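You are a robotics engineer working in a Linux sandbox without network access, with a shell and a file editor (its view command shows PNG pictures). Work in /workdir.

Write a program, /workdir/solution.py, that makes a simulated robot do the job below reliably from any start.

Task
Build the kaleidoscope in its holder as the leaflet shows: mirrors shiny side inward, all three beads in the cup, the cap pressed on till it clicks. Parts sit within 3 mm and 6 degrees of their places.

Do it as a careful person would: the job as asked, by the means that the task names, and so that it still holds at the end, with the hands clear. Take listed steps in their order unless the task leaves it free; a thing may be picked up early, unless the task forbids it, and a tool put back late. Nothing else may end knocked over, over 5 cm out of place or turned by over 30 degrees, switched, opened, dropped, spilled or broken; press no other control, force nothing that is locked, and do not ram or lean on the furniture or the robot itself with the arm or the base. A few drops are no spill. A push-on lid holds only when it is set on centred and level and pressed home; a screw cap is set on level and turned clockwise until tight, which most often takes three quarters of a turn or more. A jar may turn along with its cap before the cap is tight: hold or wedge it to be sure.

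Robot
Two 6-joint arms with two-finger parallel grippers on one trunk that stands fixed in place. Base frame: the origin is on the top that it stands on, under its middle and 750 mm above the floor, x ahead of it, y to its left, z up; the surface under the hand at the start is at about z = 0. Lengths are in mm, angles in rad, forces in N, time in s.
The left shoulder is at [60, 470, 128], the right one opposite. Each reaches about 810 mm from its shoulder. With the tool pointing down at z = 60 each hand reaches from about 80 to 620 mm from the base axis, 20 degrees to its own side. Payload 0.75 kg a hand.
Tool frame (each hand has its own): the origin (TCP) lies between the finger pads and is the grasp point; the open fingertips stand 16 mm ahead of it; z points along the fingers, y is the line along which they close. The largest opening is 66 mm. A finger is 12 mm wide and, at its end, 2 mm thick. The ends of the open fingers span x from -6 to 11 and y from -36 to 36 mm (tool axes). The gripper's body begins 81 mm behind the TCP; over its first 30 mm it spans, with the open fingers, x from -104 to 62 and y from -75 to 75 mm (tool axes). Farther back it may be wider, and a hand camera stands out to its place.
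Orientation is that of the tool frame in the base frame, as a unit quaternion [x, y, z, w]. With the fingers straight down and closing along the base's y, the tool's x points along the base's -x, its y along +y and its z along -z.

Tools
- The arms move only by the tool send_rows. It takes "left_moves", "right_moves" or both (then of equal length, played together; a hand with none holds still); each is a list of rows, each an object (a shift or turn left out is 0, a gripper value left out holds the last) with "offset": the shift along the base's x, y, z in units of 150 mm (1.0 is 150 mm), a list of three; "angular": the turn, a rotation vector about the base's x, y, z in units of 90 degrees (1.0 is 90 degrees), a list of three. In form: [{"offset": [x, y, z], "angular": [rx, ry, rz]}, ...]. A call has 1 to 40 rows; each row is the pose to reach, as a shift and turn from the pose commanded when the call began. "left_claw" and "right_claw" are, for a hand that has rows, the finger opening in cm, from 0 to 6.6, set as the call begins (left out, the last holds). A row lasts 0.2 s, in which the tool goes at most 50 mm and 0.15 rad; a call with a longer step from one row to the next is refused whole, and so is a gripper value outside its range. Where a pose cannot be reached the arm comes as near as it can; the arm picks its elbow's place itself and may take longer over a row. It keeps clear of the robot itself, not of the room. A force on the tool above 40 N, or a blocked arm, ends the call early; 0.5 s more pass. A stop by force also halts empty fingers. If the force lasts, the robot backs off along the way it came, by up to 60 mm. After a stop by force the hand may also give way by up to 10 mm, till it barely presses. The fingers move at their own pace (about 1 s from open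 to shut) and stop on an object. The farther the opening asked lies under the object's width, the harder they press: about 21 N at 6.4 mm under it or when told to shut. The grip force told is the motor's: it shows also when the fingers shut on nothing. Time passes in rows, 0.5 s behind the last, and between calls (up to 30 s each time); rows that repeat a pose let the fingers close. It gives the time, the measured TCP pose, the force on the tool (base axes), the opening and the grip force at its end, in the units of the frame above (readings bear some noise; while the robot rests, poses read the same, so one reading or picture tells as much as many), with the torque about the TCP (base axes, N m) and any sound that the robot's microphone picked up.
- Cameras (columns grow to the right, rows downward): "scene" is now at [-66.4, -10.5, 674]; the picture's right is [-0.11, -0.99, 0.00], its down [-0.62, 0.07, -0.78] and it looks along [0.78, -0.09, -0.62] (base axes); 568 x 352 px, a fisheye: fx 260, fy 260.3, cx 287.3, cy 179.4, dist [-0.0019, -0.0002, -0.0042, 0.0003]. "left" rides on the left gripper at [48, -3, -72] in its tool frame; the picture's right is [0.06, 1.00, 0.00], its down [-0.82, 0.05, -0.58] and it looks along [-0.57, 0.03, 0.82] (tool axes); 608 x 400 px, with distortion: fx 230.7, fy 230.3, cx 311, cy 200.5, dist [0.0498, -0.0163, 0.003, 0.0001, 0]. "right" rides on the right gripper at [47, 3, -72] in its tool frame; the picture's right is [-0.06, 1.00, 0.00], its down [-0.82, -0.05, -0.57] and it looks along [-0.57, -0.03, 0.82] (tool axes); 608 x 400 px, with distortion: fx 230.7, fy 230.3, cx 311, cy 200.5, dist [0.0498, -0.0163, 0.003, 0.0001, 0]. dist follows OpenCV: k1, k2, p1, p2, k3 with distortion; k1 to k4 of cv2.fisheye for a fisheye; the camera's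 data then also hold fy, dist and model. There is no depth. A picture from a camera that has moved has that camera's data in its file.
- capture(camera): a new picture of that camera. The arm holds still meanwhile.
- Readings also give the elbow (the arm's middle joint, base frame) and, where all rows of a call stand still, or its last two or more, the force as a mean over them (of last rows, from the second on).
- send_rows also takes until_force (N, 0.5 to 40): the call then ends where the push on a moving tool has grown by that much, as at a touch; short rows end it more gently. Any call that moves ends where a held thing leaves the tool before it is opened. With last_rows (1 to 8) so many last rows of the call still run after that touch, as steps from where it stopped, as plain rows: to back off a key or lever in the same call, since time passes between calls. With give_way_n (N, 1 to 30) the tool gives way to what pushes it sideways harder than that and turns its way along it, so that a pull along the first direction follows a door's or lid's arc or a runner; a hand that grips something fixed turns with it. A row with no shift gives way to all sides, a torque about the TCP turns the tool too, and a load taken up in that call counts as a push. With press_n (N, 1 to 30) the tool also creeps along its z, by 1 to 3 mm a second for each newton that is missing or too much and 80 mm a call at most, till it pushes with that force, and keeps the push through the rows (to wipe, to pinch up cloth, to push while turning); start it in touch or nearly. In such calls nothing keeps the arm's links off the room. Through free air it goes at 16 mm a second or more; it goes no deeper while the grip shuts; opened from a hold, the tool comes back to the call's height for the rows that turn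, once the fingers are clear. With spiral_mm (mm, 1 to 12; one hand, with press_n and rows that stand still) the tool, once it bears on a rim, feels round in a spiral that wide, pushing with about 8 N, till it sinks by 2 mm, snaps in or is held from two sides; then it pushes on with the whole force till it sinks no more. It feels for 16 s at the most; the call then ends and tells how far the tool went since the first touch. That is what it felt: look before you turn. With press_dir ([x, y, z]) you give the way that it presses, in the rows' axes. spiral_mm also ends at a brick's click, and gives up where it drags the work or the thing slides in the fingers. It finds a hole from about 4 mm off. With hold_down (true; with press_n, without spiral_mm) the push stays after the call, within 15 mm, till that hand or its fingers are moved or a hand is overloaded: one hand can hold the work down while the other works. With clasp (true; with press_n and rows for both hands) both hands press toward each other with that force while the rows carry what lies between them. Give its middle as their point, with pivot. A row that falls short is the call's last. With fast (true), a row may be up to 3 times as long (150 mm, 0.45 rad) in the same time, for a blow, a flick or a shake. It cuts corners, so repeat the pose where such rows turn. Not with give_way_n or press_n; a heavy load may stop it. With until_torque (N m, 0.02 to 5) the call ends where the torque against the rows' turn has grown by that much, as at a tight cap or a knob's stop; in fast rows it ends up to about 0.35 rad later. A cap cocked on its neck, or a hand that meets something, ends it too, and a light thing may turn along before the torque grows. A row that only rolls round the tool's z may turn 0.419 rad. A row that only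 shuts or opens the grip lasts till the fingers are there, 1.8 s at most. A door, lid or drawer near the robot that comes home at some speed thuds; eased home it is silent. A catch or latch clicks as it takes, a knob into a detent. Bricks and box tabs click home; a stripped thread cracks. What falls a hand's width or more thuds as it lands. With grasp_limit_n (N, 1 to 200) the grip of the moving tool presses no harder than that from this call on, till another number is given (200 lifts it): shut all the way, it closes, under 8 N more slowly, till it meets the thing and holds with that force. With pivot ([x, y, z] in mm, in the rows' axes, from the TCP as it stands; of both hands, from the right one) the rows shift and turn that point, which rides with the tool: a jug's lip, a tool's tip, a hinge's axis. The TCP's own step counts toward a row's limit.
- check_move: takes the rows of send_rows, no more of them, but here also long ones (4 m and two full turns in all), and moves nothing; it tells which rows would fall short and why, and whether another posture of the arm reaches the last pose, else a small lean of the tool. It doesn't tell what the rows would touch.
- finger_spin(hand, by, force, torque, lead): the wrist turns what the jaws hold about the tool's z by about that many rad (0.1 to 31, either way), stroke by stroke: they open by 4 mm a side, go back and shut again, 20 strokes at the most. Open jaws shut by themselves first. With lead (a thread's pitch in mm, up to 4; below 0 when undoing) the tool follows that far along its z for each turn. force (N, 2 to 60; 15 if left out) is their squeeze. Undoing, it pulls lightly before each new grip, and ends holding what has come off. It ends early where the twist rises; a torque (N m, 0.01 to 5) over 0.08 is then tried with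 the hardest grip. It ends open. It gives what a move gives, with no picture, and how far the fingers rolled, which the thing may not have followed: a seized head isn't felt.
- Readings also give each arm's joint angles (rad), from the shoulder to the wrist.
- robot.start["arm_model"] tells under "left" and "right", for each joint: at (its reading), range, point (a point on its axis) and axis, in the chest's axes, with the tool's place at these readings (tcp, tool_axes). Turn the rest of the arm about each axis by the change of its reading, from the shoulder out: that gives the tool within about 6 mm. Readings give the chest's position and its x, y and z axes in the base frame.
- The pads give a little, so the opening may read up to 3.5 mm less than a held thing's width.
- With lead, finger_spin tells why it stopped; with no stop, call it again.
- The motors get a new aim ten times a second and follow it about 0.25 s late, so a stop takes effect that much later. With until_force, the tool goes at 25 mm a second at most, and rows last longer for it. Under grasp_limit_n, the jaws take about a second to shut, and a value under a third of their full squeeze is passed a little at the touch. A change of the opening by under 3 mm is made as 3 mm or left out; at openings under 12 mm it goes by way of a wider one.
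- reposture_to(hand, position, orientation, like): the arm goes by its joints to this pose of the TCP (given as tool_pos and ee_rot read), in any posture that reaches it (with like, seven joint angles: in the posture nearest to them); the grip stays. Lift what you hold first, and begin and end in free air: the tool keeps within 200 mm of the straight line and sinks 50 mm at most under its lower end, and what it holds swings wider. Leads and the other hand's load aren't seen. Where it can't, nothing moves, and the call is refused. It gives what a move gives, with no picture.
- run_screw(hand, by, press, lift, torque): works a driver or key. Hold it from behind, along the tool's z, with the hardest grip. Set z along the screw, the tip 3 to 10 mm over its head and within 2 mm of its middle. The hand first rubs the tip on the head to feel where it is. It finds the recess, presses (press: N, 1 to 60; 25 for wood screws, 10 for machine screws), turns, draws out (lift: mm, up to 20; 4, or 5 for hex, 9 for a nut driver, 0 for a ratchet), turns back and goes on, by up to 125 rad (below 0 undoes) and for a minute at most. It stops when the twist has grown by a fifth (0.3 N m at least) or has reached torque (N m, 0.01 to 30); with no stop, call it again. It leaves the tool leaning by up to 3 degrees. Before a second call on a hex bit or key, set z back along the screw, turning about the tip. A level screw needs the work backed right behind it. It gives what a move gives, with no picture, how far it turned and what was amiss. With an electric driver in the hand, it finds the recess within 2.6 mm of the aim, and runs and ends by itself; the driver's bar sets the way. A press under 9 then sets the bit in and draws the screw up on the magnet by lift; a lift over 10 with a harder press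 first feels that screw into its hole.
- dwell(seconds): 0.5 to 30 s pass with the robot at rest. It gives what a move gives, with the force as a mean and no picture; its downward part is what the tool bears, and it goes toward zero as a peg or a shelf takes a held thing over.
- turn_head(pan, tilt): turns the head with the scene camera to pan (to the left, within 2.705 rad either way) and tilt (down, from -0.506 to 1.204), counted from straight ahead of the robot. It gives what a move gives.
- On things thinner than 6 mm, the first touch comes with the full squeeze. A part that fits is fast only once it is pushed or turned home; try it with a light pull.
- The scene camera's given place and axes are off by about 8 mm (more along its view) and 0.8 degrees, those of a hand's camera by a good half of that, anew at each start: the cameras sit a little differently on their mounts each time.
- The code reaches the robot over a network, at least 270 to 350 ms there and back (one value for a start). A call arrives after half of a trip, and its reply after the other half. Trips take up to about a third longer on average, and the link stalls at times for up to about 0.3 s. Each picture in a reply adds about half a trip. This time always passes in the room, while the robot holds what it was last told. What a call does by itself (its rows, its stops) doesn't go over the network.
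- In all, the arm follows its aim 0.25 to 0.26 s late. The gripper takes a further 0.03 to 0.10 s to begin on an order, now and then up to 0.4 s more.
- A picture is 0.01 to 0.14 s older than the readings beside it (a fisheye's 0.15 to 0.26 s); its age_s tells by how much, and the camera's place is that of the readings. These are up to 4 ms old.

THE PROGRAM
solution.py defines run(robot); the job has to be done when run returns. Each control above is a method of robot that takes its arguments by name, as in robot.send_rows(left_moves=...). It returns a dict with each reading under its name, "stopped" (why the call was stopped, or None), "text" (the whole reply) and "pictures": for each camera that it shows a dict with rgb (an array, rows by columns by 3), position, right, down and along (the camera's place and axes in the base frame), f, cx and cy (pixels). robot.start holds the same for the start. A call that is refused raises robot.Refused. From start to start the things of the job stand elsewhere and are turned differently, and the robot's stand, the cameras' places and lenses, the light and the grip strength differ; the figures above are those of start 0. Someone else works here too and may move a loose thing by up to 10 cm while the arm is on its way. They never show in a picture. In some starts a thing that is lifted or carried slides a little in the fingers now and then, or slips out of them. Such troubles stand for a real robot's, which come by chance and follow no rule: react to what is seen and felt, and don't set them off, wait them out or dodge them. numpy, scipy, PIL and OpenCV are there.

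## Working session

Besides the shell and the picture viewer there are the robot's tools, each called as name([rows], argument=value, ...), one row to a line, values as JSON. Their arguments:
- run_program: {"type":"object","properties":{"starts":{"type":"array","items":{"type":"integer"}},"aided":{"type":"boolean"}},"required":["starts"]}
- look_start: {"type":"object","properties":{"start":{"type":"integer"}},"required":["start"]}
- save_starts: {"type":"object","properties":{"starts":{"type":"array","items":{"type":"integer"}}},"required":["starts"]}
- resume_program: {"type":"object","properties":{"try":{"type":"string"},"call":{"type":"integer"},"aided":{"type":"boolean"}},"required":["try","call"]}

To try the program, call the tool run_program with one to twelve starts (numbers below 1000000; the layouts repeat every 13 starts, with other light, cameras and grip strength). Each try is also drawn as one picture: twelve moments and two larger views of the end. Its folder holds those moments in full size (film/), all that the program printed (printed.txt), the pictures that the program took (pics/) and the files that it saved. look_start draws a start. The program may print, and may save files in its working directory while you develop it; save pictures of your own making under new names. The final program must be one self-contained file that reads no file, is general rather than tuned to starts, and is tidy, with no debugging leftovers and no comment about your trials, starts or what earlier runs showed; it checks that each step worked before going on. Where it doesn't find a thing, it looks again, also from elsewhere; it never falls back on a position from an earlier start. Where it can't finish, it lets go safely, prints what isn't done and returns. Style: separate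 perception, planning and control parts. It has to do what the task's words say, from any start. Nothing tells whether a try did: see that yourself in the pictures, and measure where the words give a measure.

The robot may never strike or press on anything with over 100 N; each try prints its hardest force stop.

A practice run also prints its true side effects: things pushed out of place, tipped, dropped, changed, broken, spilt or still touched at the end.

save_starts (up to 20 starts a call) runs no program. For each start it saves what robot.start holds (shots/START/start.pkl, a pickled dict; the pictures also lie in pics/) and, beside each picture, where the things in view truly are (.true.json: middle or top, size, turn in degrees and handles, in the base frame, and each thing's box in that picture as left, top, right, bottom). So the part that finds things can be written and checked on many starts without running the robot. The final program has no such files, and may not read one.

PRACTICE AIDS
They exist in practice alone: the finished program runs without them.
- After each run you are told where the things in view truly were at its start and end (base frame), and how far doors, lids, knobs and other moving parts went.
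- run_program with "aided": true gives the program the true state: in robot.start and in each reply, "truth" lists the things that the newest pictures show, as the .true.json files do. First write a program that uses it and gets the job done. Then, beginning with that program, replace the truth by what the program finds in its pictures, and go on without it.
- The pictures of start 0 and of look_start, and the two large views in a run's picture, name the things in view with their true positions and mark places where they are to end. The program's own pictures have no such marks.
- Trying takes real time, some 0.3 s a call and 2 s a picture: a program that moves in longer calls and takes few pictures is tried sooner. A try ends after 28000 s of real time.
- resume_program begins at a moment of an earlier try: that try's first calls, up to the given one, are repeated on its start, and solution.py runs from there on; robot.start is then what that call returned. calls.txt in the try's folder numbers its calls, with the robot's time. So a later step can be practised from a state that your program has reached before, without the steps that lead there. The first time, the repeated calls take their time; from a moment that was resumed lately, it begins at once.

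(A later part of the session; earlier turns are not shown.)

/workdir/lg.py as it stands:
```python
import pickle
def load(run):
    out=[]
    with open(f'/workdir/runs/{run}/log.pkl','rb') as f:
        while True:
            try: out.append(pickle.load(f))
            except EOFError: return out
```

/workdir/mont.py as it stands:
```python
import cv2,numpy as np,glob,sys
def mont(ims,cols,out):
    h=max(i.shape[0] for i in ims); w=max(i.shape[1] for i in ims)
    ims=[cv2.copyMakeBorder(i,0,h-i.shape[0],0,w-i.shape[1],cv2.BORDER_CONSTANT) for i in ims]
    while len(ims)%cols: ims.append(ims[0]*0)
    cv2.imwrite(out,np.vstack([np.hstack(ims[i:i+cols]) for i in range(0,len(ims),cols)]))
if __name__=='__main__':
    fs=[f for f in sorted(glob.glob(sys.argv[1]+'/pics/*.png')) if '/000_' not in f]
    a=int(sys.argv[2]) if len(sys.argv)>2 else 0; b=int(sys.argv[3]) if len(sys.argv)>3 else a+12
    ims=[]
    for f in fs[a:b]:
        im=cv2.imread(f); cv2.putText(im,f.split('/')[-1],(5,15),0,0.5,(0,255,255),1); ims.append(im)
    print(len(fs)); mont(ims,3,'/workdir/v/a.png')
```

run_program(starts=[15,18,22,25,26,27,28,29,30,31,32,33], aided=true)

```text
start 15: the program ran to its end; ended at 80 s after 32 calls; force stops 0; side effects: none; picture: runs/015_start15/film.png
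truly, at the start (base frame, mm): mirror strip middle [409.0, -195.0, 67.0], turned 90.0 degrees; mirror strip middle [409.0, -255.0, 67.0], turned 90.0 degrees; mirror strip middle [409.0, -315.0, 67.0], turned 90.0 degrees; grip collar middle [522.0, -276.0, 20.0], turned 9.0 degrees; bead cup middle [329.0, -186.0, 27.0], turned -46.0 degrees; glass bead middle [484.0, 106.0, 17.0], turned -154.0 degrees; glass bead middle [519.0, 105.0, 17.0], turned -75.0 degrees; glass bead middle [525.0, -41.0, 17.0], turned -39.0 degrees; end cap middle [319.0, 311.0, 30.0], turned -131.0 degrees; kaleidoscope tube middle [420.0, -25.0, 75.0], turned 90.0 degrees; kaleidoscope leaflet middle [167.0, -44.0, 133.0], turned 93.0 degrees; kaleidoscope board middle [480.0, -25.0, 22.0], turned 90.0 degrees
truly, at the end (base frame, mm): mirror strip middle [409.0, -195.0, 67.0], turned 90.0 degrees; mirror strip middle [409.0, -255.0, 67.0], turned 90.0 degrees; mirror strip middle [409.0, -315.0, 67.0], turned 90.0 degrees; grip collar middle [522.0, -276.0, 20.0], turned 9.0 degrees; bead cup middle [329.0, -186.0, 27.0], turned -46.0 degrees; glass bead middle [484.0, 106.0, 17.0], turned -154.0 degrees; glass bead middle [519.0, 105.0, 17.0], turned -75.0 degrees; end cap middle [319.0, 311.0, 30.0], turned -131.0 degrees; kaleidoscope tube middle [420.0, -25.0, 75.0], turned 90.0 degrees

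start 18: the program ran to its end; ended at 88 s after 33 calls; force stops 0; side effects: none; picture: runs/015_start18/film.png
truly, at the start (base frame, mm): mirror strip middle [459.0, -145.0, 67.0], turned 90.0 degrees; mirror strip middle [459.0, -205.0, 67.0], turned 90.0 degrees; mirror strip middle [459.0, -265.0, 67.0], turned 90.0 degrees; grip collar middle [624.0, 32.0, 20.0], turned -22.0 degrees; bead cup middle [448.0, 318.0, 27.0], turned -156.0 degrees; glass bead middle [561.0, 329.0, 17.0], turned -90.0 degrees; glass bead middle [568.0, 132.0, 17.0], turned -6.0 degrees; end cap middle [363.0, 61.0, 30.0], turned 172.0 degrees; kaleidoscope leaflet middle [178.0, -29.0, 133.0], turned 84.0 degrees; kaleidoscope tube middle [470.0, 25.0, 75.0], turned 90.0 degrees; kaleidoscope board middle [530.0, 25.0, 22.0], turned 90.0 degrees
truly, at the end (base frame, mm): mirror strip middle [459.0, -145.0, 67.0], turned 90.0 degrees; mirror strip middle [459.0, -205.0, 67.0], turned 90.0 degrees; mirror strip middle [459.0, -265.0, 67.0], turned 90.0 degrees; grip collar middle [624.0, 32.0, 20.0], turned -22.0 degrees; bead cup middle [448.0, 318.0, 27.0], turned -156.0 degrees; glass bead middle [561.0, 329.0, 17.0], turned -90.0 degrees; glass bead middle [568.0, 132.0, 17.0], turned -6.0 degrees; end cap middle [363.0, 61.0, 30.0], turned 172.0 degrees; kaleidoscope tube middle [470.0, 25.0, 75.0], turned 90.0 degrees

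start 22: the program ran to its end; ended at 67 s after 31 calls; force stops 0; side effects: none; picture: runs/015_start22/film.png
truly, at the start (base frame, mm): mirror strip middle [459.0, -145.0, 67.0], turned 90.0 degrees; mirror strip middle [459.0, -205.0, 67.0], turned 90.0 degrees; mirror strip middle [459.0, -265.0, 67.0], turned 90.0 degrees; grip collar middle [638.0, -167.0, 20.0], turned -60.0 degrees; bead cup middle [457.0, 382.0, 27.0], turned 97.0 degrees; glass bead middle [594.0, 75.0, 17.0], turned -153.0 degrees; glass bead middle [518.0, 298.0, 17.0], turned 165.0 degrees; glass bead middle [580.0, 359.0, 17.0], turned 82.0 degrees; end cap middle [361.0, 86.0, 30.0], turned 3.0 degrees; kaleidoscope leaflet middle [182.0, -65.0, 133.0], turned 87.0 degrees; kaleidoscope tube middle [470.0, 25.0, 75.0], turned 90.0 degrees; kaleidoscope board middle [530.0, 25.0, 22.0], turned 90.0 degrees
truly, at the end (base frame, mm): mirror strip middle [459.0, -145.0, 67.0], turned 90.0 degrees; mirror strip middle [459.0, -205.0, 67.0], turned 90.0 degrees; mirror strip middle [459.0, -265.0, 67.0], turned 90.0 degrees; grip collar middle [638.0, -167.0, 20.0], turned -60.0 degrees; bead cup middle [457.0, 382.0, 27.0], turned 97.0 degrees; glass bead middle [594.0, 75.0, 17.0], turned -153.0 degrees; glass bead middle [518.0, 298.0, 17.0], turned 165.0 degrees; glass bead middle [580.0, 359.0, 17.0], turned 82.0 degrees; end cap middle [361.0, 86.0, 30.0], turned 3.0 degrees; kaleidoscope leaflet middle [182.0, -65.0, 133.0], turned 87.0 degrees; kaleidoscope tube middle [470.0, 25.0, 75.0], turned 90.0 degrees

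start 25: the program ran to its end; ended at 66 s after 30 calls; force stops 0; side effects: none; picture: runs/015_start25/film.png
truly, at the start (base frame, mm): mirror strip middle [459.0, -145.0, 67.0], turned 90.0 degrees; mirror strip middle [459.0, -205.0, 67.0], turned 90.0 degrees; mirror strip middle [459.0, -265.0, 67.0], turned 90.0 degrees; grip collar middle [585.0, 96.0, 20.0], turned -2.0 degrees; bead cup middle [394.0, 80.0, 27.0], turned -144.0 degrees; glass bead middle [641.0, 168.0, 17.0], turned -44.0 degrees; glass bead middle [552.0, 166.0, 17.0], turned -54.0 degrees; glass bead middle [597.0, 368.0, 17.0], turned 27.0 degrees; end cap middle [462.0, 319.0, 30.0], turned 175.0 degrees; kaleidoscope leaflet middle [182.0, 93.0, 133.0], turned 86.0 degrees; kaleidoscope tube middle [470.0, 25.0, 75.0], turned 90.0 degrees; kaleidoscope board middle [530.0, 25.0, 22.0], turned 90.0 degrees
truly, at the end (base frame, mm): mirror strip middle [459.0, -145.0, 67.0], turned 90.0 degrees; mirror strip middle [459.0, -205.0, 67.0], turned 90.0 degrees; mirror strip middle [459.0, -265.0, 67.0], turned 90.0 degrees; grip collar middle [585.0, 96.0, 20.0], turned -2.0 degrees; bead cup middle [394.0, 80.0, 27.0], turned -144.0 degrees; glass bead middle [641.0, 168.0, 17.0], turned -44.0 degrees; glass bead middle [552.0, 166.0, 17.0], turned -54.0 degrees; glass bead middle [597.0, 368.0, 17.0], turned 27.0 degrees; end cap middle [462.0, 319.0, 30.0], turned 175.0 degrees; kaleidoscope leaflet middle [182.0, 93.0, 133.0], turned 86.0 degrees; kaleidoscope tube middle [470.0, 25.0, 75.0], turned 90.0 degrees

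start 26: the program ran to its end; ended at 86 s after 33 calls; force stops 0; side effects: none; picture: runs/015_start26/film.png
truly, at the start (base frame, mm): mirror strip middle [459.0, -145.0, 67.0], turned 90.0 degrees; mirror strip middle [459.0, -205.0, 67.0], turned 90.0 degrees; mirror strip middle [459.0, -265.0, 67.0], turned 90.0 degrees; grip collar middle [520.0, -96.0, 20.0], turned -171.0 degrees; bead cup middle [380.0, 118.0, 27.0], turned 119.0 degrees; glass bead middle [610.0, 32.0, 17.0], turned 141.0 degrees; glass bead middle [506.0, 178.0, 17.0], turned 41.0 degrees; glass bead middle [600.0, 71.0, 17.0], turned 56.0 degrees; end cap middle [487.0, 328.0, 30.0], turned 35.0 degrees; kaleidoscope leaflet middle [211.0, -97.0, 133.0], turned 84.0 degrees; kaleidoscope tube middle [470.0, 25.0, 75.0], turned 90.0 degrees; kaleidoscope board middle [530.0, 25.0, 22.0], turned 90.0 degrees
truly, at the end (base frame, mm): mirror strip middle [459.0, -145.0, 67.0], turned 90.0 degrees; mirror strip middle [459.0, -205.0, 67.0], turned 90.0 degrees; mirror strip middle [459.0, -265.0, 67.0], turned 90.0 degrees; grip collar middle [520.0, -96.0, 20.0], turned -171.0 degrees; bead cup middle [380.0, 118.0, 27.0], turned 119.0 degrees; glass bead middle [506.0, 178.0, 17.0], turned 41.0 degrees; glass bead middle [600.0, 71.0, 17.0], turned 56.0 degrees; end cap middle [487.0, 328.0, 30.0], turned 35.0 degrees; kaleidoscope leaflet middle [211.0, -97.0, 133.0], turned 84.0 degrees; kaleidoscope tube middle [470.0, 25.0, 75.0], turned 90.0 degrees

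start 27: the program ran to its end; ended at 67 s after 30 calls; force stops 0; side effects: none; picture: runs/015_start27/film.png
truly, at the start (base frame, mm): mirror strip middle [459.0, -145.0, 67.0], turned 90.0 degrees; mirror strip middle [459.0, -205.0, 67.0], turned 90.0 degrees; mirror strip middle [459.0, -265.0, 67.0], turned 90.0 degrees; grip collar middle [566.0, -37.0, 20.0], turned -175.0 degrees; bead cup middle [389.0, -44.0, 27.0], turned 12.0 degrees; glass bead middle [504.0, 94.0, 17.0], turned -124.0 degrees; glass bead middle [621.0, 53.0, 17.0], turned -167.0 degrees; glass bead middle [617.0, 125.0, 17.0], turned 126.0 degrees; end cap middle [414.0, 299.0, 30.0], turned 10.0 degrees; kaleidoscope leaflet middle [212.0, 70.0, 133.0], turned 87.0 degrees; kaleidoscope tube middle [470.0, 25.0, 75.0], turned 90.0 degrees; kaleidoscope board middle [530.0, 25.0, 22.0], turned 90.0 degrees
truly, at the end (base frame, mm): mirror strip middle [459.0, -145.0, 67.0], turned 90.0 degrees; mirror strip middle [459.0, -205.0, 67.0], turned 90.0 degrees; mirror strip middle [459.0, -265.0, 67.0], turned 90.0 degrees; grip collar middle [566.0, -37.0, 20.0], turned -175.0 degrees; bead cup middle [389.0, -44.0, 27.0], turned 12.0 degrees; glass bead middle [621.0, 53.0, 17.0], turned -167.0 degrees; glass bead middle [617.0, 125.0, 17.0], turned 126.0 degrees; end cap middle [414.0, 299.0, 30.0], turned 10.0 degrees; kaleidoscope leaflet middle [212.0, 70.0, 133.0], turned 87.0 degrees; kaleidoscope tube middle [470.0, 25.0, 75.0], turned 90.0 degrees

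start 28: the program ran to its end; ended at 76 s after 32 calls; force stops 0; side effects: none; picture: runs/015_start28/film.png
truly, at the start (base frame, mm): mirror strip middle [409.0, -195.0, 67.0], turned 90.0 degrees; mirror strip middle [409.0, -255.0, 67.0], turned 90.0 degrees; mirror strip middle [409.0, -315.0, 67.0], turned 90.0 degrees; grip collar middle [522.0, -276.0, 20.0], turned 9.0 degrees; bead cup middle [329.0, -186.0, 27.0], turned -46.0 degrees; glass bead middle [484.0, 106.0, 17.0], turned -154.0 degrees; glass bead middle [519.0, 105.0, 17.0], turned -75.0 degrees; glass bead middle [525.0, -41.0, 17.0], turned -39.0 degrees; end cap middle [319.0, 311.0, 30.0], turned -131.0 degrees; kaleidoscope tube middle [420.0, -25.0, 75.0], turned 90.0 degrees; kaleidoscope leaflet middle [167.0, -44.0, 133.0], turned 93.0 degrees; kaleidoscope board middle [480.0, -25.0, 22.0], turned 90.0 degrees
truly, at the end (base frame, mm): mirror strip middle [409.0, -195.0, 67.0], turned 90.0 degrees; mirror strip middle [409.0, -255.0, 67.0], turned 90.0 degrees; mirror strip middle [409.0, -315.0, 67.0], turned 90.0 degrees; grip collar middle [522.0, -276.0, 20.0], turned 9.0 degrees; bead cup middle [329.0, -186.0, 27.0], turned -46.0 degrees; glass bead middle [484.0, 106.0, 17.0], turned -154.0 degrees; glass bead middle [519.0, 105.0, 17.0], turned -75.0 degrees; end cap middle [319.0, 311.0, 30.0], turned -131.0 degrees; kaleidoscope tube middle [420.0, -25.0, 75.0], turned 90.0 degrees

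start 29: the program ran to its end; ended at 68 s after 31 calls; force stops 0; side effects: none; picture: runs/015_start29/film.png
truly, at the start (base frame, mm): mirror strip middle [459.0, -245.0, 67.0], turned 90.0 degrees; mirror strip middle [459.0, -305.0, 67.0], turned 90.0 degrees; mirror strip middle [459.0, -365.0, 67.0], turned 90.0 degrees; grip collar middle [608.0, -199.0, 20.0], turned -168.0 degrees; bead cup middle [497.0, 65.0, 27.0], turned -98.0 degrees; glass bead middle [645.0, -80.0, 17.0], turned -118.0 degrees; glass bead middle [514.0, -171.0, 17.0], turned 133.0 degrees; end cap middle [376.0, -77.0, 30.0], turned 149.0 degrees; kaleidoscope tube middle [470.0, -75.0, 75.0], turned 90.0 degrees; kaleidoscope leaflet middle [176.0, 26.0, 133.0], turned 94.0 degrees
truly, at the end (base frame, mm): mirror strip middle [459.0, -245.0, 67.0], turned 90.0 degrees; mirror strip middle [459.0, -305.0, 67.0], turned 90.0 degrees; mirror strip middle [459.0, -365.0, 67.0], turned 90.0 degrees; grip collar middle [608.0, -199.0, 20.0], turned -168.0 degrees; bead cup middle [497.0, 65.0, 27.0], turned -98.0 degrees; glass bead middle [645.0, -80.0, 17.0], turned -118.0 degrees; glass bead middle [634.0, 147.0, 17.0], turned 87.0 degrees; end cap middle [376.0, -77.0, 30.0], turned 149.0 degrees; kaleidoscope tube middle [470.0, -75.0, 75.0], turned 90.0 degrees; kaleidoscope board middle [530.0, -75.0, 22.0], turned 90.0 degrees

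start 30: the program ran to its end; ended at 77 s after 32 calls; force stops 0; side effects: none; picture: runs/015_start30/film.png
truly, at the start (base frame, mm): mirror strip middle [459.0, -145.0, 67.0], turned 90.0 degrees; mirror strip middle [459.0, -205.0, 67.0], turned 90.0 degrees; mirror strip middle [459.0, -265.0, 67.0], turned 90.0 degrees; grip collar middle [634.0, 73.0, 20.0], turned 118.0 degrees; bead cup middle [340.0, 175.0, 22.0], turned 169.0 degrees; glass bead middle [561.0, 52.0, 17.0], turned 66.0 degrees; glass bead middle [601.0, 183.0, 17.0], turned -150.0 degrees; glass bead middle [551.0, 345.0, 17.0], turned -95.0 degrees; end cap middle [458.0, 257.0, 30.0], turned -133.0 degrees; kaleidoscope leaflet middle [188.0, -27.0, 133.0], turned 88.0 degrees; kaleidoscope tube middle [470.0, 25.0, 75.0], turned 90.0 degrees; kaleidoscope board middle [530.0, 25.0, 22.0], turned 90.0 degrees
truly, at the end (base frame, mm): mirror strip middle [459.0, -145.0, 67.0], turned 90.0 degrees; mirror strip middle [459.0, -205.0, 67.0], turned 90.0 degrees; mirror strip middle [459.0, -265.0, 67.0], turned 90.0 degrees; grip collar middle [634.0, 73.0, 20.0], turned 118.0 degrees; bead cup middle [340.0, 175.0, 22.0], turned 169.0 degrees; glass bead middle [601.0, 183.0, 17.0], turned -150.0 degrees; glass bead middle [551.0, 345.0, 17.0], turned -95.0 degrees; end cap middle [458.0, 257.0, 30.0], turned -133.0 degrees; kaleidoscope tube middle [470.0, 25.0, 75.0], turned 90.0 degrees

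start 31: the program ran to its end; ended at 75 s after 31 calls; force stops 0; side effects: none; picture: runs/015_start31/film.png
truly, at the start (base frame, mm): mirror strip middle [459.0, -145.0, 67.0], turned 90.0 degrees; mirror strip middle [459.0, -205.0, 67.0], turned 90.0 degrees; mirror strip middle [459.0, -265.0, 67.0], turned 90.0 degrees; grip collar middle [624.0, 32.0, 20.0], turned -22.0 degrees; bead cup middle [448.0, 318.0, 27.0], turned -156.0 degrees; glass bead middle [575.0, -121.0, 17.0], turned -78.0 degrees; glass bead middle [561.0, 329.0, 17.0], turned -90.0 degrees; glass bead middle [568.0, 132.0, 17.0], turned -6.0 degrees; end cap middle [363.0, 61.0, 30.0], turned 172.0 degrees; kaleidoscope leaflet middle [178.0, -29.0, 133.0], turned 84.0 degrees; kaleidoscope tube middle [470.0, 25.0, 75.0], turned 90.0 degrees; kaleidoscope board middle [530.0, 25.0, 22.0], turned 90.0 degrees
truly, at the end (base frame, mm): mirror strip middle [459.0, -145.0, 67.0], turned 90.0 degrees; mirror strip middle [459.0, -205.0, 67.0], turned 90.0 degrees; mirror strip middle [459.0, -265.0, 67.0], turned 90.0 degrees; grip collar middle [624.0, 32.0, 20.0], turned -22.0 degrees; bead cup middle [448.0, 318.0, 27.0], turned -156.0 degrees; glass bead middle [561.0, 329.0, 17.0], turned -90.0 degrees; glass bead middle [568.0, 132.0, 17.0], turned -6.0 degrees; end cap middle [363.0, 61.0, 30.0], turned 172.0 degrees; kaleidoscope tube middle [470.0, 25.0, 75.0], turned 90.0 degrees

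start 32: the program ran to its end; ended at 75 s after 32 calls; force stops 0; side effects: none; picture: runs/015_start32/film.png
truly, at the start (base frame, mm): mirror strip middle [459.0, -145.0, 67.0], turned 90.0 degrees; mirror strip middle [459.0, -205.0, 67.0], turned 90.0 degrees; mirror strip middle [459.0, -265.0, 67.0], turned 90.0 degrees; grip collar middle [506.0, -216.0, 20.0], turned -2.0 degrees; bead cup middle [388.0, 133.0, 27.0], turned -146.0 degrees; glass bead middle [540.0, -12.0, 17.0], turned -177.0 degrees; glass bead middle [544.0, 81.0, 17.0], turned -120.0 degrees; glass bead middle [555.0, -44.0, 17.0], turned -93.0 degrees; end cap middle [363.0, 6.0, 30.0], turned 156.0 degrees; kaleidoscope leaflet middle [170.0, 44.0, 133.0], turned 90.0 degrees; kaleidoscope tube middle [470.0, 25.0, 75.0], turned 90.0 degrees; kaleidoscope board middle [530.0, 25.0, 22.0], turned 90.0 degrees
truly, at the end (base frame, mm): mirror strip middle [459.0, -145.0, 67.0], turned 90.0 degrees; mirror strip middle [459.0, -205.0, 67.0], turned 90.0 degrees; mirror strip middle [459.0, -265.0, 67.0], turned 90.0 degrees; grip collar middle [506.0, -216.0, 20.0], turned -2.0 degrees; bead cup middle [388.0, 133.0, 27.0], turned -146.0 degrees; end cap middle [363.0, 6.0, 30.0], turned 156.0 degrees; kaleidoscope tube middle [470.0, 25.0, 75.0], turned 90.0 degrees

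start 33: the program ran to its end; ended at 64 s after 30 calls; force stops 0; side effects: none; picture: runs/015_start33/film.png
truly, at the start (base frame, mm): mirror strip middle [459.0, -245.0, 67.0], turned 90.0 degrees; mirror strip middle [459.0, -305.0, 67.0], turned 90.0 degrees; mirror strip middle [459.0, -365.0, 67.0], turned 90.0 degrees; grip collar middle [518.0, -333.0, 20.0], turned 88.0 degrees; bead cup middle [427.0, 54.0, 27.0], turned 21.0 degrees; glass bead middle [648.0, -137.0, 17.0], turned -89.0 degrees; glass bead middle [608.0, 240.0, 17.0], turned -106.0 degrees; glass bead middle [503.0, 109.0, 17.0], turned 48.0 degrees; end cap middle [472.0, 233.0, 30.0], turned 10.0 degrees; kaleidoscope leaflet middle [171.0, -96.0, 133.0], turned 88.0 degrees; kaleidoscope tube middle [470.0, -75.0, 75.0], turned 90.0 degrees; kaleidoscope board middle [530.0, -75.0, 22.0], turned 90.0 degrees
truly, at the end (base frame, mm): mirror strip middle [459.0, -245.0, 67.0], turned 90.0 degrees; mirror strip middle [459.0, -305.0, 67.0], turned 90.0 degrees; mirror strip middle [459.0, -365.0, 67.0], turned 90.0 degrees; grip collar middle [518.0, -333.0, 20.0], turned 88.0 degrees; bead cup middle [427.0, 54.0, 27.0], turned 21.0 degrees; glass bead middle [648.0, -137.0, 17.0], turned -89.0 degrees; glass bead middle [608.0, 240.0, 17.0], turned -106.0 degrees; glass bead middle [503.0, 109.0, 17.0], turned 48.0 degrees; end cap middle [472.0, 233.0, 30.0], turned 10.0 degrees; kaleidoscope tube middle [470.0, -75.0, 75.0], turned 90.0 degrees; kaleidoscope leaflet middle [171.0, -96.0, 133.0], turned 88.0 degrees; kaleidoscope board middle [530.0, -75.0, 22.0], turned 90.0 degrees
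```

```bash
cd /workdir; python3 - <<'E'
import cv2,numpy as np,glob
from lg import load
from mont import mont
hs=[]
for r in sorted(glob.glob('runs/015_*')):
    r=r[5:]
    L=[l for l in load(r) if l[0]=='capture'][:13]
    for k in(2,8):
        l=L[k]; im=np.ascontiguousarray(l[3]['pictures'][l[2]['camera']]['rgb'][:260,:,::-1]); cv2.putText(im,r,(5,15),0,0.5,(0,255,255),1); hs.append(im)
mont(hs,4,'v/b.png')
E
```

```text
(no output)
```

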